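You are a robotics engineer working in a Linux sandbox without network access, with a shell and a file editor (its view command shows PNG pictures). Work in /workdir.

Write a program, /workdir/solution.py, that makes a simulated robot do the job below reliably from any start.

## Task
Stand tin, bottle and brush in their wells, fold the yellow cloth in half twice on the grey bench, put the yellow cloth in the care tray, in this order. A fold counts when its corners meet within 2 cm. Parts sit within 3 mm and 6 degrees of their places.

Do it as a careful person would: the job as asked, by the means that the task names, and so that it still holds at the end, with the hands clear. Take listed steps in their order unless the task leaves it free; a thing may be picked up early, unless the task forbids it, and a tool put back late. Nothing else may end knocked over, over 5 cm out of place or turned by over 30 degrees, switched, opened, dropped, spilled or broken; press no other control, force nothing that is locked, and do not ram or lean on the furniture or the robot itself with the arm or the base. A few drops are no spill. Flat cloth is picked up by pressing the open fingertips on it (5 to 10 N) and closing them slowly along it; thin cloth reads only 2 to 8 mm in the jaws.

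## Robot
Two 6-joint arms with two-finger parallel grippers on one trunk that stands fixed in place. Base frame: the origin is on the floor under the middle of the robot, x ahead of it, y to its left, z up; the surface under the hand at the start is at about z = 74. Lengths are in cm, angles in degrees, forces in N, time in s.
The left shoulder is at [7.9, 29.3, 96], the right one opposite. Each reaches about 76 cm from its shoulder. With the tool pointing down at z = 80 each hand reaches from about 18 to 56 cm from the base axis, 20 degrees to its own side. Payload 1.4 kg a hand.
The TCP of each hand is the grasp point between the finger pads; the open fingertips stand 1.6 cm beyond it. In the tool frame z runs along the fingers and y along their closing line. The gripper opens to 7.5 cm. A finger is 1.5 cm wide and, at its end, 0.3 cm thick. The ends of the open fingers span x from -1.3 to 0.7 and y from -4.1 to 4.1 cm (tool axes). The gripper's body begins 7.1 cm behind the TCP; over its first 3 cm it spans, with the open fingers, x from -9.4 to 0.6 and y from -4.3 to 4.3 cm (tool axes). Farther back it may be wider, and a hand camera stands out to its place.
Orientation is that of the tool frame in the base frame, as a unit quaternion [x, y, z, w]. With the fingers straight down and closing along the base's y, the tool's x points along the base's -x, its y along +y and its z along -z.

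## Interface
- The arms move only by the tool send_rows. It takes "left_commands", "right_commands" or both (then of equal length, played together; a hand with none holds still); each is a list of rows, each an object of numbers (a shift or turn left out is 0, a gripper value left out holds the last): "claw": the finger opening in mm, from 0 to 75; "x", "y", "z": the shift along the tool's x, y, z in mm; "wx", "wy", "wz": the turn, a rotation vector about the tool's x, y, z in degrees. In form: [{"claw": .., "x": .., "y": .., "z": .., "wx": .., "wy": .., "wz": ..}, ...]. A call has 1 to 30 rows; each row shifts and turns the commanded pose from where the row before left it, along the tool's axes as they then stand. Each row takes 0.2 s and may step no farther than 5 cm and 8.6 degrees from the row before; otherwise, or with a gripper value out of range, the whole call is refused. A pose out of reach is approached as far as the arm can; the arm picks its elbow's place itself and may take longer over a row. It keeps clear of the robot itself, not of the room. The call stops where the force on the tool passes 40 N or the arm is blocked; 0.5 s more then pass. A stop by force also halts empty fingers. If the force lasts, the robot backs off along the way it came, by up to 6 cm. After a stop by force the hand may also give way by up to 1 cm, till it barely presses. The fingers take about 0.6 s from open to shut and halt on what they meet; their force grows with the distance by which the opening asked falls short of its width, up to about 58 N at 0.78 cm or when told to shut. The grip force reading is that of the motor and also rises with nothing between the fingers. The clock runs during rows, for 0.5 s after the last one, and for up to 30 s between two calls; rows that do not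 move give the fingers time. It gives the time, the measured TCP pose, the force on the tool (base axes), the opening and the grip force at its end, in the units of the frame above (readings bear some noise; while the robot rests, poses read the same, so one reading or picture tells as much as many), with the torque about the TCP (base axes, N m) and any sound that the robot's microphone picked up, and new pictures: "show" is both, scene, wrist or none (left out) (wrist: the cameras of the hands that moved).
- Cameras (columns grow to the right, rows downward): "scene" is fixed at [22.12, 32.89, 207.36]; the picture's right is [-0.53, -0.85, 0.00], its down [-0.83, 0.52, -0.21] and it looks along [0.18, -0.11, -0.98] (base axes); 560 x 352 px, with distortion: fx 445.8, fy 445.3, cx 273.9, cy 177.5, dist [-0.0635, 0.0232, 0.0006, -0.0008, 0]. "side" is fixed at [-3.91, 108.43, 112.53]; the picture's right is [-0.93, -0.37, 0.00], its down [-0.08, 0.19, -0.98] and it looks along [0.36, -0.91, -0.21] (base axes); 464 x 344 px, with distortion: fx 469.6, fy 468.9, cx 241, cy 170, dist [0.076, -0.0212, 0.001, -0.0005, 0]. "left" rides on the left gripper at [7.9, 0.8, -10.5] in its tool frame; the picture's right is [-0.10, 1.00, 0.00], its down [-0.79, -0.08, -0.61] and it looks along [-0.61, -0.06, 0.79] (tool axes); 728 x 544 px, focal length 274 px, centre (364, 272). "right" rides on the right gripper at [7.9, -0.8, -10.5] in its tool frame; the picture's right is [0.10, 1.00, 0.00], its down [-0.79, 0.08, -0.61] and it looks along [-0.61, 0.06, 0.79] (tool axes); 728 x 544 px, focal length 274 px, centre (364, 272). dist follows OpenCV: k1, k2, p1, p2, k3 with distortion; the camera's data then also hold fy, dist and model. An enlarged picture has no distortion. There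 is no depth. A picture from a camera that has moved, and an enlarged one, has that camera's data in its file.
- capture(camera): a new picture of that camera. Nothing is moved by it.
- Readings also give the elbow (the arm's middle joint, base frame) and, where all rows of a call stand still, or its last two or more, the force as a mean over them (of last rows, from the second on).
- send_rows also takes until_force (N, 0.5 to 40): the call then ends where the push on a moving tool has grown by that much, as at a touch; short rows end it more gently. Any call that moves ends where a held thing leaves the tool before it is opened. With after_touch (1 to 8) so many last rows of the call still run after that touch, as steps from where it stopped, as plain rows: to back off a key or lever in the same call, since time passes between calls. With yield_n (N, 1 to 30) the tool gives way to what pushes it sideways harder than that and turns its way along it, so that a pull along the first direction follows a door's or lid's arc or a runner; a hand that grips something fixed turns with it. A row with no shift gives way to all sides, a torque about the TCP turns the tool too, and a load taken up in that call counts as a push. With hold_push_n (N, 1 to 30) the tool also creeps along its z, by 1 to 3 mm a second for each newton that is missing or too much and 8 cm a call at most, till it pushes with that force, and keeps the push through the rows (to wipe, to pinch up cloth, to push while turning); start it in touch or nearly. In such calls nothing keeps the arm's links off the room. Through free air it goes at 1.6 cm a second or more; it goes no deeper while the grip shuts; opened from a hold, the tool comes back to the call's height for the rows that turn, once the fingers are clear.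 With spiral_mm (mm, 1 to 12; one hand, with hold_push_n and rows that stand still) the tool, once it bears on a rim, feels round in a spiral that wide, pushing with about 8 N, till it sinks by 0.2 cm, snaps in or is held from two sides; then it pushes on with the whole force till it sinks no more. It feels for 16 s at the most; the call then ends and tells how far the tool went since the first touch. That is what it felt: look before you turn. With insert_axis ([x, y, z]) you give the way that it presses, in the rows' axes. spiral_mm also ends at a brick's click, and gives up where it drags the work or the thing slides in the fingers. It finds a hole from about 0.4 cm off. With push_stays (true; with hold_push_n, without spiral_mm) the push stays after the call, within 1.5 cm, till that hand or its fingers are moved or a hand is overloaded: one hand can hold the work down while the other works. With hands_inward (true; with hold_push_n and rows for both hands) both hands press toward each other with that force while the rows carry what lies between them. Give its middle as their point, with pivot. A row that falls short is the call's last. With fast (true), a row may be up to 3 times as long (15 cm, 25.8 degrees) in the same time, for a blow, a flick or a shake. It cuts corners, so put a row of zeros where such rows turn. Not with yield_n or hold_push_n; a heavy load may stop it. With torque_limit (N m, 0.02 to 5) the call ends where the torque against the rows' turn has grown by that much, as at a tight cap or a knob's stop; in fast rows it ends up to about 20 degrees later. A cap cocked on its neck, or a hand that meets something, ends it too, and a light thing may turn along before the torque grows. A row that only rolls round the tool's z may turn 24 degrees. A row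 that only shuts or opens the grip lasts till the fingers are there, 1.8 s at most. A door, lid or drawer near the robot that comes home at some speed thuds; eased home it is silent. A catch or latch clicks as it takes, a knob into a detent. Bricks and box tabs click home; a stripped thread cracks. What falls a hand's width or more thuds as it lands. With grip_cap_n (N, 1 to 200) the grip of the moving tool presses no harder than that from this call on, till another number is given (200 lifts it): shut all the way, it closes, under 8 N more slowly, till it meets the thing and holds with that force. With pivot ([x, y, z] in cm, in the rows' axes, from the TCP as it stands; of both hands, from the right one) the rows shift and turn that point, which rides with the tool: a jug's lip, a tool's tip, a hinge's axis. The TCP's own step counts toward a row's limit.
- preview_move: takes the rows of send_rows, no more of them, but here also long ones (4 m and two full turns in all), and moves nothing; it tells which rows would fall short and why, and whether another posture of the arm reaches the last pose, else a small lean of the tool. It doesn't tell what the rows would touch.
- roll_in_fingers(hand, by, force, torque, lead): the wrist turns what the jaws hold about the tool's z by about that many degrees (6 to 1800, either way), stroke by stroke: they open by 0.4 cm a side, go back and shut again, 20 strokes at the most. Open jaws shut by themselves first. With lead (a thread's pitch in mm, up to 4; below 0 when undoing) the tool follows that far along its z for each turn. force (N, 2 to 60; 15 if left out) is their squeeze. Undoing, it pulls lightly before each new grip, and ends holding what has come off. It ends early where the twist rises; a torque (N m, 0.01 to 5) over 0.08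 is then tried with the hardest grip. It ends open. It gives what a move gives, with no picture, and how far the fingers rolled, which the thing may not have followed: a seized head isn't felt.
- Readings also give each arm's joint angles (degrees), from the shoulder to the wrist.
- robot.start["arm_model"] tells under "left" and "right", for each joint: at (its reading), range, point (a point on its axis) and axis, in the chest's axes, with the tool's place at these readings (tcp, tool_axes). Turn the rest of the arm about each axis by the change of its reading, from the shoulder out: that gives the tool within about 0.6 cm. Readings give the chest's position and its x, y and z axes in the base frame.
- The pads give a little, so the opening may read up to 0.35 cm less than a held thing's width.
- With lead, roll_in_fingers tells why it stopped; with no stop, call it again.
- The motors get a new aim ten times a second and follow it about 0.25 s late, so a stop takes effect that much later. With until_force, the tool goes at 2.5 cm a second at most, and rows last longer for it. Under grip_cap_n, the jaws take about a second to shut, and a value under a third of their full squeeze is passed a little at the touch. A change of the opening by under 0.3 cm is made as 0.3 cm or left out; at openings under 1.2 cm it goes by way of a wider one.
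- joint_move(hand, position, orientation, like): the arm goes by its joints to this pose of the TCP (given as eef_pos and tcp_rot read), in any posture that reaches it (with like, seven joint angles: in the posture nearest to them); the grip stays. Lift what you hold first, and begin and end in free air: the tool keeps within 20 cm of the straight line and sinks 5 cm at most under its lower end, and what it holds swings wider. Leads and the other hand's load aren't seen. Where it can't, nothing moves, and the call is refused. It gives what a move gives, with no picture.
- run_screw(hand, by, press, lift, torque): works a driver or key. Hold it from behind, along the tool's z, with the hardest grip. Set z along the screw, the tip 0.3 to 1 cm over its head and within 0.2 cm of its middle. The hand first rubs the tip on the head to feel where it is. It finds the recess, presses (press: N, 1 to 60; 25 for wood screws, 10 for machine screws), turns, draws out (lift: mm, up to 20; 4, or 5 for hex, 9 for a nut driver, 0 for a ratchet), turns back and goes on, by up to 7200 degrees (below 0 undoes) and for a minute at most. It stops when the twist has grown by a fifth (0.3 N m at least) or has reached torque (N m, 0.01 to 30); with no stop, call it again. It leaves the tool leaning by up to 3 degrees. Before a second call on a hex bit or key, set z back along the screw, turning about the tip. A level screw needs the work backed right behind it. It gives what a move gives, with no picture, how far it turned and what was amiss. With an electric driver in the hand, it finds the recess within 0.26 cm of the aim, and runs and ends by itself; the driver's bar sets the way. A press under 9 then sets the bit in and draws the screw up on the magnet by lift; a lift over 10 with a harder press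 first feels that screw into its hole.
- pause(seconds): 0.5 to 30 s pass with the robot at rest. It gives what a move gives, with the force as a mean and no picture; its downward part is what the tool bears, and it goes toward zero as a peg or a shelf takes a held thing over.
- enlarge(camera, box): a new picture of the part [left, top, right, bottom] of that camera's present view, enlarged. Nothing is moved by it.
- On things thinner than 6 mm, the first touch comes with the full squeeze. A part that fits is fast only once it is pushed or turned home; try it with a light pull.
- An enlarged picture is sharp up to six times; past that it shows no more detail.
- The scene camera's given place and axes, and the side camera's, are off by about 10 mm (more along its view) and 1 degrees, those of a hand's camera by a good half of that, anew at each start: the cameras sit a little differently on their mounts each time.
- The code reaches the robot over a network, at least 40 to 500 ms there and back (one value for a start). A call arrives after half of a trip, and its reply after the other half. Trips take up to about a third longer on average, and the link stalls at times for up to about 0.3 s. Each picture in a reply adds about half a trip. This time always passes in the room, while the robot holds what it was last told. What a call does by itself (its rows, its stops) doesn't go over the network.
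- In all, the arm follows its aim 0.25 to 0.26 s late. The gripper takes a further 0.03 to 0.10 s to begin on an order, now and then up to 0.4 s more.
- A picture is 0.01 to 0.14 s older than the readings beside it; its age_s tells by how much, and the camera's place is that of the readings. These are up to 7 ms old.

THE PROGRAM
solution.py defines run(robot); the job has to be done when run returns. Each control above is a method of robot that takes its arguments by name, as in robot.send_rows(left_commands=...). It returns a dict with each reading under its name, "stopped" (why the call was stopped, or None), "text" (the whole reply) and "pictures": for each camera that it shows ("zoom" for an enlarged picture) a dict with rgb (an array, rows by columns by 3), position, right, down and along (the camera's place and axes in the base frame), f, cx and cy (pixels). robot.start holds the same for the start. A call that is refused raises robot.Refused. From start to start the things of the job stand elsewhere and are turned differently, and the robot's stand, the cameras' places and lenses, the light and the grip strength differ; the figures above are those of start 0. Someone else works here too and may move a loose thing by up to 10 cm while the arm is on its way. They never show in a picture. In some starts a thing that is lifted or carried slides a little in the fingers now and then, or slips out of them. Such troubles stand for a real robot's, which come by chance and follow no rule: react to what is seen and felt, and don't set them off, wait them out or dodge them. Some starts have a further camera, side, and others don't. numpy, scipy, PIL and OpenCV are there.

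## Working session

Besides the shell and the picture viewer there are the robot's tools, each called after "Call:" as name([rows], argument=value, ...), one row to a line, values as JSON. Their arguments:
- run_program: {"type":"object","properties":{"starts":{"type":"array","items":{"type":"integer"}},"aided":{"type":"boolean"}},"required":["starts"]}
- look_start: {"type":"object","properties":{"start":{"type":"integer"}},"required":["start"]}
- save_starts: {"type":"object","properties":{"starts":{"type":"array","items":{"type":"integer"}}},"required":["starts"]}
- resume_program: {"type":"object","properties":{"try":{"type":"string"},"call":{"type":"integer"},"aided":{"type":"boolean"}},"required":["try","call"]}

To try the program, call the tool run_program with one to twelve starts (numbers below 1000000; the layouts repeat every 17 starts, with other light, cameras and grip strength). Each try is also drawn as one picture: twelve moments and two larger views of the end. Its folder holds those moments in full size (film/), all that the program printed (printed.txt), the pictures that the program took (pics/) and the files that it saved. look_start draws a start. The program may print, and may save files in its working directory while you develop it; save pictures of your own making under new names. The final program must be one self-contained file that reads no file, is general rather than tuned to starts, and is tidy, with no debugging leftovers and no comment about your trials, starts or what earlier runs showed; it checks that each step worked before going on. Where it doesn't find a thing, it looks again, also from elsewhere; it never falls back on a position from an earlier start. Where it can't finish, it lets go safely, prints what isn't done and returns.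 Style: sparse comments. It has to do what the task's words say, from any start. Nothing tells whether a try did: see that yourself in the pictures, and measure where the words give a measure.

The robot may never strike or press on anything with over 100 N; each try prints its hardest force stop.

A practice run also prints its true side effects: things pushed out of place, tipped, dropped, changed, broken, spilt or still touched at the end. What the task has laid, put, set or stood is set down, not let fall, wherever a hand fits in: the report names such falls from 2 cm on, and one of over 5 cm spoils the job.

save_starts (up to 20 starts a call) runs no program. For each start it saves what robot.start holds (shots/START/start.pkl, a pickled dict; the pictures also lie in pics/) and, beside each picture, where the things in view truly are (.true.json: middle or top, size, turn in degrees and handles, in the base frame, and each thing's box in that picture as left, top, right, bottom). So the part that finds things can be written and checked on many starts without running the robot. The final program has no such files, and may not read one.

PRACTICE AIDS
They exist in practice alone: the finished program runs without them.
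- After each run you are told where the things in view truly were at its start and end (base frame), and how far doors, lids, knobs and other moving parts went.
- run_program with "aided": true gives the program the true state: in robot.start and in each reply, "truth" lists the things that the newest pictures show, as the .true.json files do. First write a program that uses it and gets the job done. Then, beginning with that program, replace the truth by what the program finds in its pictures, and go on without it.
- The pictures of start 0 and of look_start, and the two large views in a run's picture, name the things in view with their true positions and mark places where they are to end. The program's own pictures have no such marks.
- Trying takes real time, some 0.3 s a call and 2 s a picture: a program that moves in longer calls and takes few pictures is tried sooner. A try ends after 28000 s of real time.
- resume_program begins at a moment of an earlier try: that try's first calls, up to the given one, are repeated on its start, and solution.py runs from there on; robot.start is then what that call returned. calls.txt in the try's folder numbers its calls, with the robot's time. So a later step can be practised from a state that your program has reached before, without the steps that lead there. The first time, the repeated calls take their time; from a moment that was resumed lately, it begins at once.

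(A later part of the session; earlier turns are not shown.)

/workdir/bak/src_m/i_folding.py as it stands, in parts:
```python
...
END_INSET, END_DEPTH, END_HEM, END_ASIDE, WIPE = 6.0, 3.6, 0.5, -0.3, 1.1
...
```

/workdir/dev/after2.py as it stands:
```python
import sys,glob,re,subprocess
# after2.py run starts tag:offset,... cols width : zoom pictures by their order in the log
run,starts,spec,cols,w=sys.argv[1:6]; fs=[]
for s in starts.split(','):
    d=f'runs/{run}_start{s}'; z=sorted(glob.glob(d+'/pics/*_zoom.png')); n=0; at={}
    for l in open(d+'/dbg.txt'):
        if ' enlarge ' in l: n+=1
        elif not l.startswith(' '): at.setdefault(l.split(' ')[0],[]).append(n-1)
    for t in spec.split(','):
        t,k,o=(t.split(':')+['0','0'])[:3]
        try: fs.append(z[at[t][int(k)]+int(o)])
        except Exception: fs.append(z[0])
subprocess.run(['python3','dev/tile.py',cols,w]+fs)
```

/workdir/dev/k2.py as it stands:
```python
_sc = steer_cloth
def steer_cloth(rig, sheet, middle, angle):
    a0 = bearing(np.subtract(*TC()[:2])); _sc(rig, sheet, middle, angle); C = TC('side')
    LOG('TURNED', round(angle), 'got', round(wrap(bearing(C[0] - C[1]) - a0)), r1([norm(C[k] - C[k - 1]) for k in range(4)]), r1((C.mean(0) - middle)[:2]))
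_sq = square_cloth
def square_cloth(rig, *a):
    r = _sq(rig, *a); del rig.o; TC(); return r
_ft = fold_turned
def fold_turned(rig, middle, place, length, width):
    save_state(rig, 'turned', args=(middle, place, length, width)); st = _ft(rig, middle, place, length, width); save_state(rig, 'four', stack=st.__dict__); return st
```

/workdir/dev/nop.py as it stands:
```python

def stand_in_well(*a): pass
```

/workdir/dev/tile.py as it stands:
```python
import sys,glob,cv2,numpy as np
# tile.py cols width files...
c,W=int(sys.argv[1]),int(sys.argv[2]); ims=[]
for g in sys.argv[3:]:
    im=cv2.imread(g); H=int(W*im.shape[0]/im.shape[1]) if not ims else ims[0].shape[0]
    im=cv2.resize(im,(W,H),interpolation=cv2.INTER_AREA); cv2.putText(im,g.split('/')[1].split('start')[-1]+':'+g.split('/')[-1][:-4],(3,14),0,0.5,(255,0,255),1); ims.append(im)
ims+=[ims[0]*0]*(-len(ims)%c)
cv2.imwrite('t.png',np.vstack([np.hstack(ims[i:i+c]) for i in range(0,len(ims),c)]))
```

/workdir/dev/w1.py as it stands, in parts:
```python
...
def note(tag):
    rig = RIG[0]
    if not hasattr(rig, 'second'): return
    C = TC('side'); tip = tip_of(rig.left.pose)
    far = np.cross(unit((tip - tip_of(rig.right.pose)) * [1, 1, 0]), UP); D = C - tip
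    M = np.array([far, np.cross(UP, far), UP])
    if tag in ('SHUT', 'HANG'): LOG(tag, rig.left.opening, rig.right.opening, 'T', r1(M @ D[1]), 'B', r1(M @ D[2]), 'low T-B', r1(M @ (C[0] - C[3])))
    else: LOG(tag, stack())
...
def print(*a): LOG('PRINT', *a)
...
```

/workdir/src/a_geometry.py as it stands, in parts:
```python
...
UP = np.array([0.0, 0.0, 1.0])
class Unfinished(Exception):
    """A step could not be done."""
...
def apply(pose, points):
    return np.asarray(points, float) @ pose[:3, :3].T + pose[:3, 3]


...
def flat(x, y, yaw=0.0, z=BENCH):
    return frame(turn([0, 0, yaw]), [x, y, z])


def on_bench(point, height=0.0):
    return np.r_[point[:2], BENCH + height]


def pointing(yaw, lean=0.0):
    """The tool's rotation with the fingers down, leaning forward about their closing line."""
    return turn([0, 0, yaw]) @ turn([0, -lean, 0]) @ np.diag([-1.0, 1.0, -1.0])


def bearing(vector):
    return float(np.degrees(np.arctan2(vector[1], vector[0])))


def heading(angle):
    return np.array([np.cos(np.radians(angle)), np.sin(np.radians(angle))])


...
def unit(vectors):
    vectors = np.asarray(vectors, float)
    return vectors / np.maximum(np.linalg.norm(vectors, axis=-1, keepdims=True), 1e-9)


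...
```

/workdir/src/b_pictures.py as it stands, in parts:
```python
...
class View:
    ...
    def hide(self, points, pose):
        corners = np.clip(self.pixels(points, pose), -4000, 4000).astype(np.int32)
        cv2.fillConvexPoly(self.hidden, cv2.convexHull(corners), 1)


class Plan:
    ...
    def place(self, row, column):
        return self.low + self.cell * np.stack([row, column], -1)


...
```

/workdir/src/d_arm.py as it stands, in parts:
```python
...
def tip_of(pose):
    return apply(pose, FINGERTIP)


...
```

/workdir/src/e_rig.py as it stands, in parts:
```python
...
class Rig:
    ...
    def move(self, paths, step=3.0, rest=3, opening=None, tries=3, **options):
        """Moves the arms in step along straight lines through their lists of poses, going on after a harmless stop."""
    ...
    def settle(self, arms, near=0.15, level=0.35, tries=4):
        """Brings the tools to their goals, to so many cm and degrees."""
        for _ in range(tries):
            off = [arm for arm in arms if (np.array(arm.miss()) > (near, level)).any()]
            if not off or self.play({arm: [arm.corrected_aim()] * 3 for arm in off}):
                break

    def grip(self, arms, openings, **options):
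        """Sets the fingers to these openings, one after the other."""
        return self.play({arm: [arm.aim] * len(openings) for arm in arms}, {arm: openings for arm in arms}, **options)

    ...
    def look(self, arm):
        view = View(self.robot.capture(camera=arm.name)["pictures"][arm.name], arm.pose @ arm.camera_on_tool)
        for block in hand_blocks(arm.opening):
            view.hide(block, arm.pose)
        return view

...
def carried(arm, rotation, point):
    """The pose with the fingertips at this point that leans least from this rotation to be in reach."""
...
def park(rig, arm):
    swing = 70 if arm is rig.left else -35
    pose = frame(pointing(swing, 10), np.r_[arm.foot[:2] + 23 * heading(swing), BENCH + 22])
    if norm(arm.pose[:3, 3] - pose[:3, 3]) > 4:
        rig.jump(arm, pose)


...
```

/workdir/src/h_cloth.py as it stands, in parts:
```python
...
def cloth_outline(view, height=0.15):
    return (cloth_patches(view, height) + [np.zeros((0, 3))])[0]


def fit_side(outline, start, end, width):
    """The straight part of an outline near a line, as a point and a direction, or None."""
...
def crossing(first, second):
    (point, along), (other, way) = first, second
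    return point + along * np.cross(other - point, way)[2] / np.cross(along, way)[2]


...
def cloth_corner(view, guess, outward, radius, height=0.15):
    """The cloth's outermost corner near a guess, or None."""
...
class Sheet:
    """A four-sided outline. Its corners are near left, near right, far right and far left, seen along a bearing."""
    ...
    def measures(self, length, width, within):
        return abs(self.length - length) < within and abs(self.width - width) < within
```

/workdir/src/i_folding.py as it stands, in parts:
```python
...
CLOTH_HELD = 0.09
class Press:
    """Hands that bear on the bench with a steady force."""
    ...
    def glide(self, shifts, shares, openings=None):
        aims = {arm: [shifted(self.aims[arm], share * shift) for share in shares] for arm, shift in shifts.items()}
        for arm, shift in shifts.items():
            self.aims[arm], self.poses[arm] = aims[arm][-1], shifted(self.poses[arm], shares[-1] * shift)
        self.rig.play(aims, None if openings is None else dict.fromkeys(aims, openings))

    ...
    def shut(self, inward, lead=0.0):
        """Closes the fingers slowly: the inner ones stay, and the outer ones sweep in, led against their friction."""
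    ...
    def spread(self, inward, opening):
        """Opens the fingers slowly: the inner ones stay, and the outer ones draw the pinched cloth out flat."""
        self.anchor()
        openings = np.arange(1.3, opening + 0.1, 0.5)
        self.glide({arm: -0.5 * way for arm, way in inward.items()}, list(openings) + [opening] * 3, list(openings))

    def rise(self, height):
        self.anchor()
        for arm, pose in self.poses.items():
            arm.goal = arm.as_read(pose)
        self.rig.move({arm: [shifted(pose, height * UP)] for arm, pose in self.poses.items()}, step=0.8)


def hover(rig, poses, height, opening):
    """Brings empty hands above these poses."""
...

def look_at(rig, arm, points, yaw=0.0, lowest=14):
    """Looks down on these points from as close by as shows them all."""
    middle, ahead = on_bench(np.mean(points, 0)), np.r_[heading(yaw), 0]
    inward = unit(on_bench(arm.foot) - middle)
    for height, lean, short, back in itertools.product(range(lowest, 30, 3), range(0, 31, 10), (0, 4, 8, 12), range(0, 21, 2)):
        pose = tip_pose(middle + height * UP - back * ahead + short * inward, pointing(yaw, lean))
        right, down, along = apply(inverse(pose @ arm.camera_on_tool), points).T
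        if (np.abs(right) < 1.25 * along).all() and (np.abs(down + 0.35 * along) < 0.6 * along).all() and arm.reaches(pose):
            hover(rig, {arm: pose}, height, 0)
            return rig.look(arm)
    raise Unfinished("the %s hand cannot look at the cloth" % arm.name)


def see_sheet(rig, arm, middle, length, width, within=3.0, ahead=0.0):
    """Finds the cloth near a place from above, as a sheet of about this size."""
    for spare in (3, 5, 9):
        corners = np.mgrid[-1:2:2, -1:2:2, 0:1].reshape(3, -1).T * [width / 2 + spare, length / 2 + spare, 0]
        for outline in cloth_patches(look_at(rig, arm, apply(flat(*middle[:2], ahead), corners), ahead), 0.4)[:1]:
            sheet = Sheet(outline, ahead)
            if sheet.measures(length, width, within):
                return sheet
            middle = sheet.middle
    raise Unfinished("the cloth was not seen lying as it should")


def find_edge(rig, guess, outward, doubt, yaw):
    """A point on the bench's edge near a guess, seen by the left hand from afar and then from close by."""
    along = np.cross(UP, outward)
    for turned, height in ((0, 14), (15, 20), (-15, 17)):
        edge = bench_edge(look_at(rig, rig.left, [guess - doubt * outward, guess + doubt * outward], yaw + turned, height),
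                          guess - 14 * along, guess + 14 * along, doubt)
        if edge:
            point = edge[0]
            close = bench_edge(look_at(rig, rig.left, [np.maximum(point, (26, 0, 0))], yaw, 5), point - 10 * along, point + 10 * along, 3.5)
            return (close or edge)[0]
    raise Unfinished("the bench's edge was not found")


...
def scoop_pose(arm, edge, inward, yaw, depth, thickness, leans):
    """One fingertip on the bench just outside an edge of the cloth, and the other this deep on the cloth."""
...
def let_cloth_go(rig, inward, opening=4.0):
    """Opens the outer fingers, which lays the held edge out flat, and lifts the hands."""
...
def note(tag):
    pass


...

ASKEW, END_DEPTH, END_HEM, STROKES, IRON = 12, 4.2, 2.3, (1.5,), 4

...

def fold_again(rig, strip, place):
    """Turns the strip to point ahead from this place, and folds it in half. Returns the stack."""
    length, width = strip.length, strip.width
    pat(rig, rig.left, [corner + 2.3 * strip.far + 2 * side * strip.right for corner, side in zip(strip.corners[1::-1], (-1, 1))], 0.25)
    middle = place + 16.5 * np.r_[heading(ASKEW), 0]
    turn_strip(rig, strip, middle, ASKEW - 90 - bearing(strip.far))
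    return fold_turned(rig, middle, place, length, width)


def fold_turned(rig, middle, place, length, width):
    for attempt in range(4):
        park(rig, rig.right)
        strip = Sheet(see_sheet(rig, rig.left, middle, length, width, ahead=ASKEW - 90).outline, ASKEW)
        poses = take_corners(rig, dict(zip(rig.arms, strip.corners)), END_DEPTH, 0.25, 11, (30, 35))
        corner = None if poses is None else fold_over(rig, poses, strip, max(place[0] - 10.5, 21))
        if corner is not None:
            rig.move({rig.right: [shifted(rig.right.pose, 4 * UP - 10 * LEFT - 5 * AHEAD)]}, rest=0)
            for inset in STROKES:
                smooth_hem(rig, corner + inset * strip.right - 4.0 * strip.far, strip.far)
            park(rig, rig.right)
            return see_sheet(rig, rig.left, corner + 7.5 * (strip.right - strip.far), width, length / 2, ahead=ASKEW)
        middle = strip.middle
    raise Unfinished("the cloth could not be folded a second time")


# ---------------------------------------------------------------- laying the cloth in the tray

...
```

View /workdir/t.png

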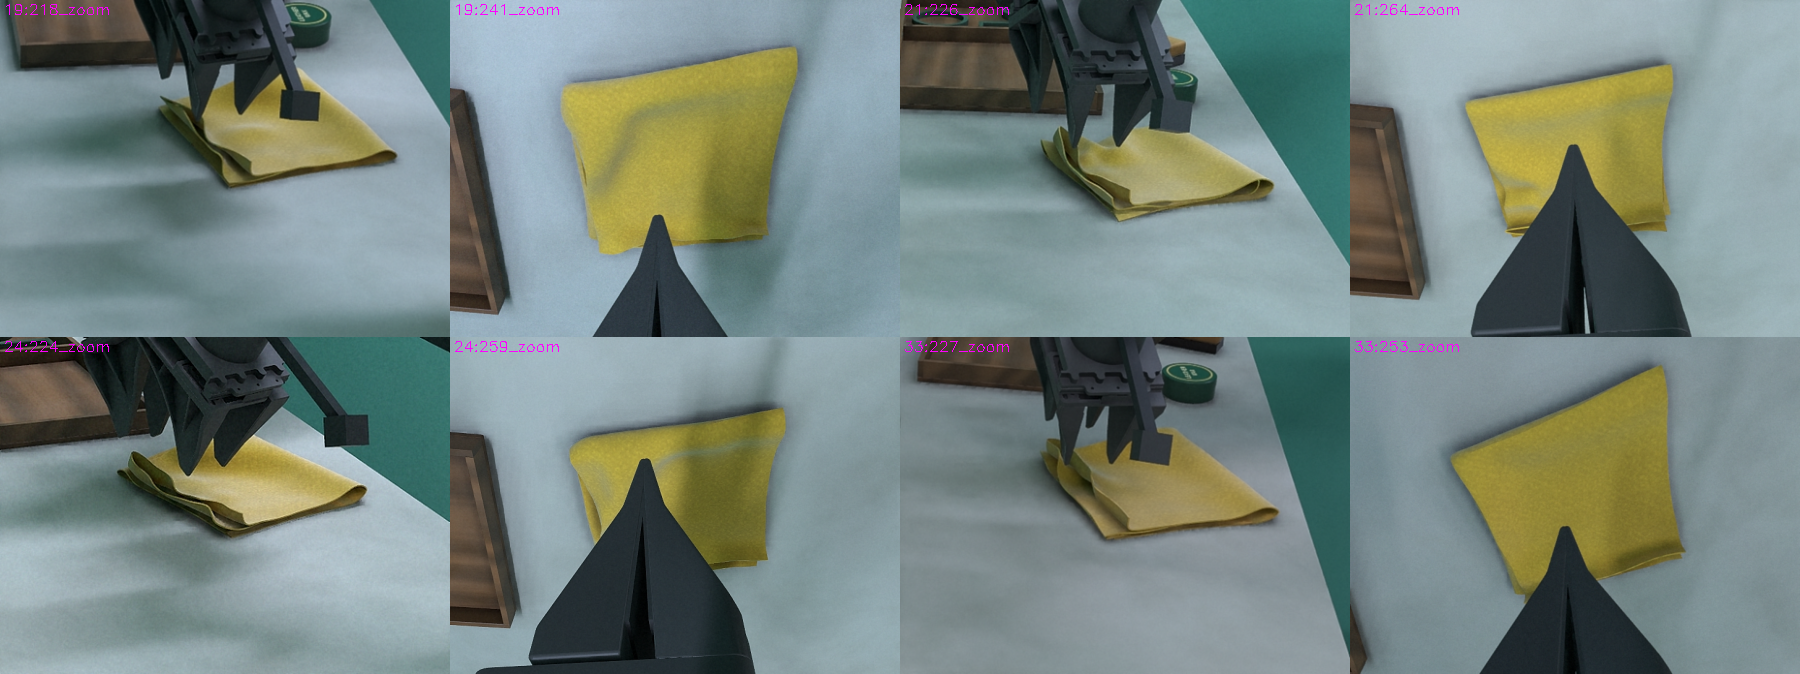

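```bash
cd /workdir; python3 dev/after2.py 069 19,21,24,33,26,29 SHUT:1,STOP:3,SMOOTHED 6 310; grep -c . runs/069_start19/dbg.txt; grep -E "^(SHUT|STOP)" runs/069_start19/dbg.txt
```

```text
323
SHUT 0.35 0.71 T [-0.2, 0.6, 3.0] B [-0.0, 1.6, 0.4] low T-B [0.1, -0.2, 0.1]
STOP ('LT', [0.2, -0.1, 0.1], 'RT', [-12.0, -4.4, 10.0], 'RB', [-12.8, -3.5, 7.5], 'max 16.3')
STOP ('LT', [0.3, -0.2, 0.1], 'RT', [-5.2, -2.8, 7.9], 'RB', [-6.2, -1.9, 5.5], 'max 9.9')
```

View /workdir/t.png

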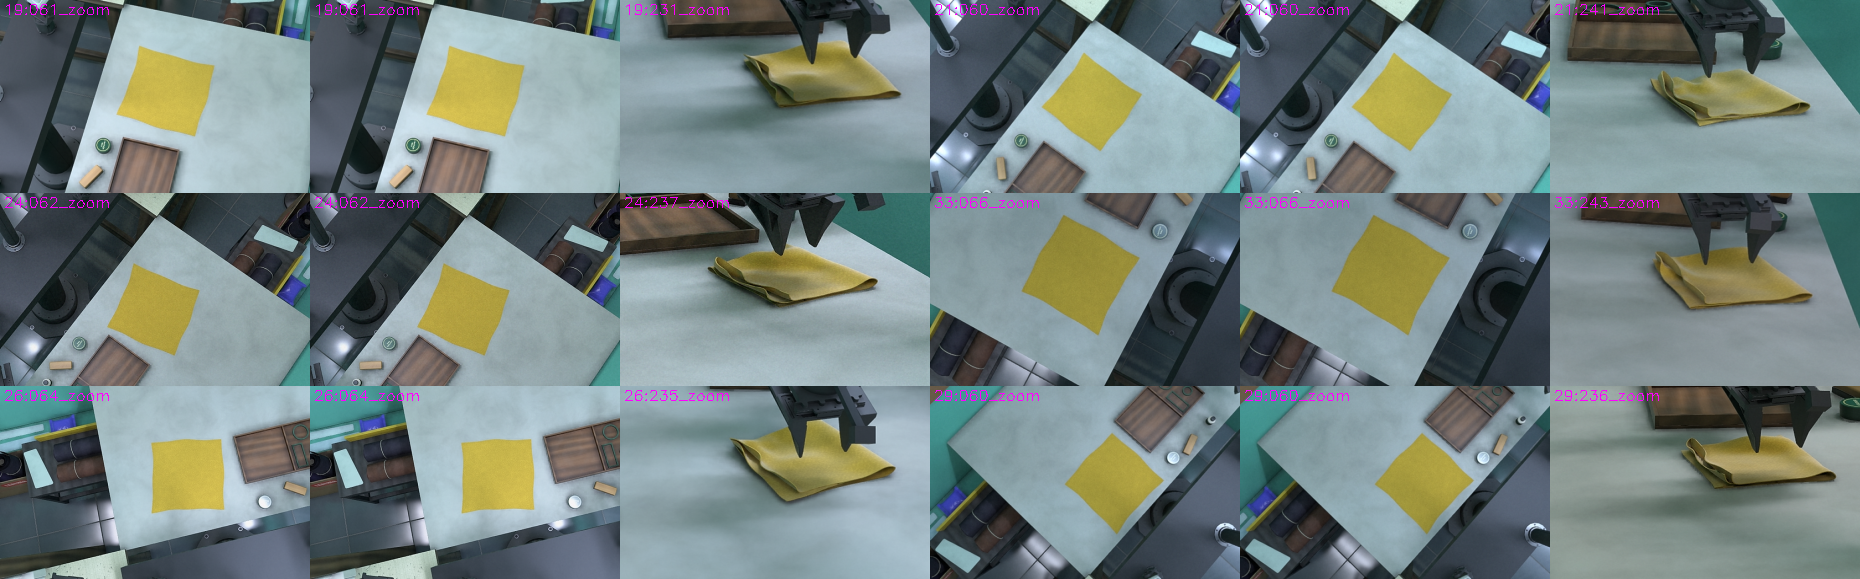

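```bash
cd /workdir; cat src/h_cloth.py; grep -B12 -A3 "PRINT Not" runs/069_start20/dbg.txt | cut -c1-170; ls runs/069_start20/pics | tail -8
```

```text
# ---------------------------------------------------------------- seeing the cloth and the bench

def outlines(view, mask, blocked, z):
    """The outlines of a mask's patches on a level, largest first, without their blocked parts."""
    mask = cv2.morphologyEx((mask & (view.hidden == 0)).astype(np.uint8), cv2.MORPH_OPEN, np.ones((3, 3), np.uint8))
    contours = cv2.findContours(mask, cv2.RETR_EXTERNAL, cv2.CHAIN_APPROX_NONE)[0]
    blocked = np.pad((view.hidden | blocked)[1:-1, 1:-1], 1, constant_values=1)
    blocked = cv2.dilate(blocked, np.ones((5, 5), np.uint8))
    patches = []
    for contour in sorted(contours, key=cv2.contourArea, reverse=True)[:5]:
        pixels = contour[blocked[contour[:, 0, 1], contour[:, 0, 0]] == 0, 0]
        points = view.on_level(pixels, z)
        points = points[(apply(inverse(view.pose), points)[:, 2] > 0) & (np.abs(points[:, :2] - (45, 15)) < 55).all(1)]
        if len(points) > 30:
            points[:, 2] = BENCH
            patches.append(points[np.unique(np.rint(points / 0.15), axis=0, return_index=True)[1]])
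    return patches


def cloth_patches(view, height=0.15):
    return outlines(view, is_yellow(view.rgb), False, BENCH + height)


def cloth_outline(view, height=0.15):
    return (cloth_patches(view, height) + [np.zeros((0, 3))])[0]


def fit_side(outline, start, end, width):
    """The straight part of an outline near a line, as a point and a direction, or None."""
    middle, along = (start + end) / 2, unit(end - start)
    across = np.cross(UP, along)
    run, off = (outline - middle) @ along, (outline - middle) @ across
    near = (np.abs(run) < norm(end - start) / 2) & (np.abs(off) < width)
    run, off = run[near], off[near]
    if len(run) < 12:
        return None
    slopes, offsets = np.mgrid[-0.3:0.31:0.02, -width:width:0.1].reshape(2, -1)
    votes = np.maximum(1 - ((off - slopes[:, None] * run - offsets[:, None]) / 0.35) ** 2, 0).sum(1)
    best = (votes * (1 - np.abs(slopes))).argmax()
    close = np.abs(off - slopes[best] * run - offsets[best]) < 0.4
    if close.sum() < 12 or np.ptp(run[close]) < 2:
        return None
    slope, offset = np.polyfit(run[close], off[close], 1)
    return middle + offset * across, unit(along + slope * across)


def crossing(first, second):
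    (point, along), (other, way) = first, second
    return point + along * np.cross(other - point, way)[2] / np.cross(along, way)[2]


def bench_edge(view, start, end, width):
    """The bench's edge near a line, as a point and a direction, or None."""
    cloth = cv2.dilate(is_yellow(view.rgb).astype(np.uint8), np.ones((7, 7), np.uint8))
    patches = outlines(view, (view.rgb.min(-1) > 0.52) | (cloth > 0), cloth, BENCH)
    return fit_side(patches[0], start, end, width) if patches else None


def cloth_corner(view, guess, outward, radius, height=0.15):
    """The cloth's outermost corner near a guess, or None."""
    outline = cloth_outline(view, height)
    near = outline[np.linalg.norm(outline - guess, axis=1) < radius]
    if len(near) < 15:
        return None
    corner = near[(near @ outward).argmax()]
    around = outline[np.linalg.norm(outline - corner, axis=1) < 2.5] - corner
    aside = around @ np.cross(UP, outward)
    return corner if aside.min() < -1 and aside.max() > 1 and (around @ outward).max() < 0.2 else None


class Sheet:
    """A four-sided outline. Its corners are near left, near right, far right and far left, seen along a bearing."""

    def __init__(self, outline, ahead=0.0):
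        box = cv2.boxPoints(cv2.minAreaRect(outline[:, :2].astype(np.float32))).astype(float)
        order = np.argsort([(bearing(corner - box.mean(0)) - 90 - ahead) % 360 for corner in box])
        box = np.c_[box, np.full(4, BENCH)][order]
        sides = [fit_side(outline, start, end, 2.0) or (start, unit(end - start))
                 for start, end in zip(box, np.roll(box, -1, 0))]
        self.corners = a, b, c, d = np.array([crossing(sides[k - 1], sides[k]) for k in range(4)])
        self.middle, self.outline = self.corners.mean(0), outline
        self.length, self.width = norm(b + c - a - d) / 2, norm(c + d - a - b) / 2
        self.right = unit(b + c - a - d)
        self.far = np.cross(UP, self.right)

    def measures(self, length, width, within):
        return abs(self.length - length) < within and abs(self.width - width) < within
  #246 enlarge t=356.7 real=0.9 {'camera': 'side', 'box': [282, 153, 397, 238]} 
TURN_STACK ('LT', [-0.7, 0.3, 0.1], 'RT', [-1.8, -1.0, 1.9], 'RB', [-1.7, -2.2, 1.9], 'max 3.4')
  #247 joint_move t=359.1 real=1.4 {'hand': 'left'} l p=[12.58, 51.79, 96.87] F=[1.0, 0.9, 1.4] T=[-0.04, 0.06, 0.0] w=7.38 g=0 
  #248 send_rows t=360.3 real=0.7 {'left_commands': 2} l p=[12.63, 51.93, 96.85] F=[0.9, 1.5, 1.4] T=[-0.06, 0.03, 0.0] w=7.38 g=0 
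  #249 joint_move t=362.1 real=1.8 {'hand': 'right'} r p=[32.64, 1.5, 89.86] F=[-4.3, -2.9, -1.1] T=[0.03, -0.01, 0.04] w=3.50 g=0 
  #250 send_rows t=363.2 real=1.0 {'right_commands': 2} r p=[32.72, 1.23, 90.01] F=[-3.4, -3.0, -1.5] T=[0.05, 0.02, 0.02] w=3.50 g=0 
  #251 send_rows t=365.0 real=1.4 {'right_commands': 4} r p=[32.73, 1.24, 90.01] F=[-1.9, -2.8, -0.7] T=[0.05, -0.03, 0.01] w=0.00 g=40 
  #252 capture t=365.0 real=1.2 {'camera': 'right'} 
  #253 send_rows t=366.9 real=1.2 {'right_commands': 4} r p=[32.34, 1.79, 89.77] F=[-3.9, -5.4, -2.0] T=[-0.01, 0.0, 0.0] w=0.00 g=40 
  #254 capture t=366.9 real=1.1 {'camera': 'right'} 
  #255 send_rows t=369.4 real=1.9 {'right_commands': 7} r p=[25.63, 10.86, 89.49] F=[-2.5, -6.0, -1.6] T=[0.06, 0.02, 0.01] w=0.00 g=40 
  #256 capture t=369.4 real=1.1 {'camera': 'right'} 
PRINT Not done: put the cloth in the tray (the cloth was not seen lying as it should).
  #257 joint_move t=371.8 real=1.8 {'hand': 'right'} r p=[25.63, -43.16, 95.89] F=[2.3, -1.3, 0.9] T=[-0.03, 0.05, -0.01] w=0.00 g=40 
  #258 send_rows t=372.9 real=1.0 {'right_commands': 2} r p=[25.77, -43.2, 95.87] F=[1.4, -1.1, 1.6] T=[0.02, 0.04, 0.0] w=0.00 g=41 
  #259 enlarge t=372.9 real=1.0 {'camera': 'scene', 'box': [135, 155, 312, 266]} 
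291_right.json
291_right.png
293_right.json
293_right.png
295_right.json
295_right.png
298_zoom.json
298_zoom.png
```

```bash
cd /workdir; python3 dev/tile.py 4 450 runs/069_start20/pics/{291_right,293_right,295_right,298_zoom}.png
```

```text
(no output)
```

View /workdir/t.png

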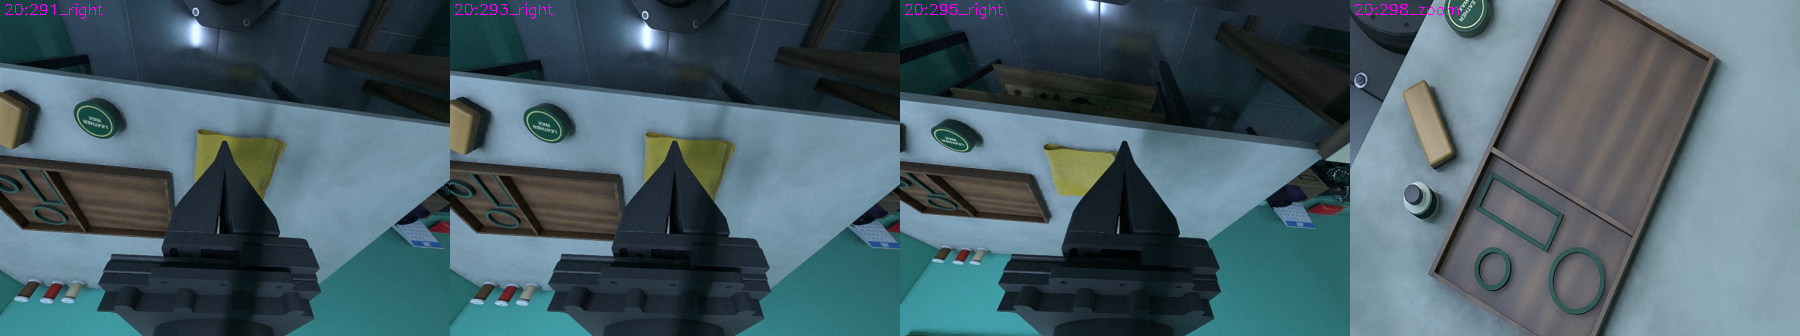

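```bash
cd /workdir; cp -r src bak/src_r; python3 - <<'E'
import re
p='src/i_folding.py'; s=open(p).read()
a=s.index('ASKEW, END_DEPTH'); b=s.index('def fold_again')
s=s[:a]+'''ASKEW, END_DEPTH, END_HEM, END_INSET, STROKES, IRON, END_LEAN = 12, 4.2, 2.3, 7.5, (0,), 5, 15


def take_end(rig, strip):
    """Pinches up the middle of the strip's near end with the left hand. Returns the hand's pose, or None."""
    arm, way, edge = rig.left, strip.far, strip.corners[0] + END_INSET * strip.right

    def scoop():
        return scoop_pose(arm, edge, way, bearing(strip.right), END_DEPTH, 0.25, sorted(range(0, 36, 5), key=lambda lean: abs(lean - END_LEAN)))

    hover(rig, {arm: scoop()}, 5, END_DEPTH + 0.7)
    view = rig.look(arm)
    corner = cloth_corner(view, strip.corners[0], -unit(strip.right + way), 5)
    side = fit_side(cloth_outline(view), edge - 4 * strip.right, edge + 3 * strip.right, 2.5)
    if corner is None or side is None:
        return None
    edge = crossing(side, (corner + END_INSET * strip.right, way))
    press = Press(rig, {arm: scoop()}, 11)
    press.shut({arm: way})
    note("SHUT")
    press.rise(4)
    if arm.opening > CLOTH_HELD:
        return press.poses[arm]
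    let_cloth_go(rig, {arm: way})
    return None


def fold_over(rig, pose, strip, nearest):
    """Draws the strip back by its held end, and lays that end on the other. Returns the open corner, or None."""
    arm, way, across = rig.left, strip.far, -strip.right
    corner = strip.corners[3] - (max(tip_of(pose)[0] - nearest, 0) / way[0] + 1.0) * way

    def follow(path, **options):
        rig.move({arm: [carried(arm, turn(roll * across) @ pose[:3, :3], corner - END_INSET * across - short * way + height * UP)
                        for short, height, roll in path]}, **options)

    start, seen = strip.width - END_DEPTH - 1.2, None
    follow([(start, 6, 0), (17, 7.5, 6)], step=1.2, rest=0)
    for stop in ((12, 7.5, 14), (END_HEM + 3.5, 5.5, 20)):
        follow([stop], step=1.0)
        note("STOP")
        found = cloth_corner(rig.look(arm), corner, unit(across + way), 9 if seen is None else 3)
        if found is not None:
            corner = seen = found
    if seen is None or arm.opening < CLOTH_HELD:
        follow([(17, 7.5, 6), (start, 6, 0), (start + 1, 1.8, 0)], step=1.2)
        let_cloth_go(rig, {arm: way})
        return None
    follow([(END_HEM + 1.2, 3.0, 20), (END_HEM, 2.0, 20)], step=1.0)
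    rig.settle([arm], 0.15, 1.0, 2)
    note("LAID")
    rig.grip([arm], [1.3, 1.8, 1.8])
    follow([(END_HEM - 1.3, 2.0, 0)], step=1.0, opening=3.5, rest=4)
    # The inner finger tips the standing hem over as it leaves.
    follow([(0, 1.1, 0), (-2, 1.1, 0), (-2.5, 6, 0)], step=0.7)
    note("WIPED")
    return corner


def smooth_hem(rig, point, way):
    """Pins the stack at this point with one finger, and strokes the hem flat with the other."""
    arm = rig.left
    pose = carried(arm, turn(-3 * np.cross(UP, way)) @ pointing(bearing(way) - 90, 15), on_bench(point, 0.4))
    hover(rig, {arm: pose}, 4, 0)
    press = Press(rig, {arm: pose}, IRON)
    press.spread({arm: -way}, 6.0)
    note("SPREAD")
    press.rise(5)
    note("SMOOTHED")


'''+s[b:]
a=s.index('def fold_turned'); b=s.index('# ---------------------------------------------------------------- laying the cloth in the tray')
s=s[:a]+'''def fold_turned(rig, middle, place, length, width):
    park(rig, rig.right)
    for attempt in range(4):
        strip = Sheet(see_sheet(rig, rig.left, middle, length, width, ahead=ASKEW - 90).outline, ASKEW)
        pose = take_end(rig, strip)
        corner = None if pose is None else fold_over(rig, pose, strip, max(place[0] - 10.5, 21))
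        if corner is not None:
            for inset in STROKES:
                smooth_hem(rig, corner + (inset or END_INSET) * strip.right - 4.0 * strip.far, strip.far)
            return see_sheet(rig, rig.left, corner + 7.5 * (strip.right - strip.far), width, length / 2, ahead=ASKEW)
        middle = strip.middle
    raise Unfinished("the cloth could not be folded a second time")


'''+s[b:]
a=s.index('def see_sheet'); b=s.index('def find_edge')
s=s[:a]+'''def see_sheet(rig, arm, middle, length, width, within=3.0, ahead=0.0):
    """Finds the cloth near a place from above, as a sheet of about this size. Further views add what the fingers hide."""
    outline = np.zeros((0, 3))
    for spare, turned, opening in ((3, 0, 0), (3, 0, 7.4), (8, 20, 0), (8, -20, 7.4)):
        corners = np.mgrid[-1:2:2, -1:2:2, 0:1].reshape(3, -1).T * [width / 2 + spare, length / 2 + spare, 0]
        view = look_at(rig, arm, apply(flat(*middle[:2], ahead), corners), ahead + turned, opening=opening)
        outline = np.r_[outline, cloth_outline(view, 0.4)]
        if len(outline):
            sheet = Sheet(outline, ahead)
            if sheet.measures(length, width, within):
                return sheet
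            middle = sheet.middle
    raise Unfinished("the cloth was not seen lying as it should")


'''+s[b:]
s=s.replace("def look_at(rig, arm, points, yaw=0.0, lowest=14):","def look_at(rig, arm, points, yaw=0.0, lowest=14, opening=0):").replace("hover(rig, {arm: pose}, height, 0)\n            return rig.look(arm)","hover(rig, {arm: pose}, height, opening)\n            return rig.look(arm)")
s=s.replace('''        self.glide({arm: -0.5 * way for arm, way in inward.items()}, list(openings) + [opening] * 3, list(openings))''','''        self.glide({arm: 0.5 * (abs(self.poses[arm][2, 1]) * UP - way) for arm, way in inward.items()},
                   list(openings) + [opening] * 3, list(openings))''')
open(p,'w').write(s)
p='src/h_cloth.py'; s=open(p).read()
s=s.replace('''        sides = [fit_side(outline, start, end, 2.0) or (start, unit(end - start))
                 for start, end in zip(box, np.roll(box, -1, 0))]
''','''        lines = list(zip(box, np.roll(box, -1, 0)))
        fits = [fit_side(outline, start, end, 2.0) for start, end in lines]
        sides, self.whole = [fit or (start, unit(end - start)) for fit, (start, end) in zip(fits, lines)], all(fits)
''').replace("return abs(self.length - length) < within and","return self.whole and abs(self.length - length) < within and")
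open(p,'w').write(s)
p='dev/w1.py'; s=open(p).read()
s=s.replace("far = np.cross(unit((tip - tip_of(rig.right.pose)) * [1, 1, 0]), UP); D = C - tip","far = np.r_[heading(ASKEW), 0]; D = C - tip")
open(p,'w').write(s)
E
cat > dev/k3.py <<'E'
def VARY(k):
    i = [0, 1, 2, 3, 4, 5, 6, 7, 9, 12, 14, 16].index(k)
    return dict(END_INSET=(5.4, 7.5, 9.7)[i % 3], STROKES=((0, 2.5), (2.5,))[i // 3 % 2])
E
python3 - <<'E'
import numpy as np, cv2
def turn(v): return cv2.Rodrigues(np.radians(np.asarray(v,float)))[0]
way=np.array([1.,0,0]); UP=np.array([0,0,1.])
print(turn(-3*np.cross(UP,way))@way)
E
dev/build.sh dev/dbg.py dev/w1.py dev/nop.py dev/k2.py dev/k3.py; python3 -c "import solution"
```

```text
[0.99862953 0.         0.05233596]
```

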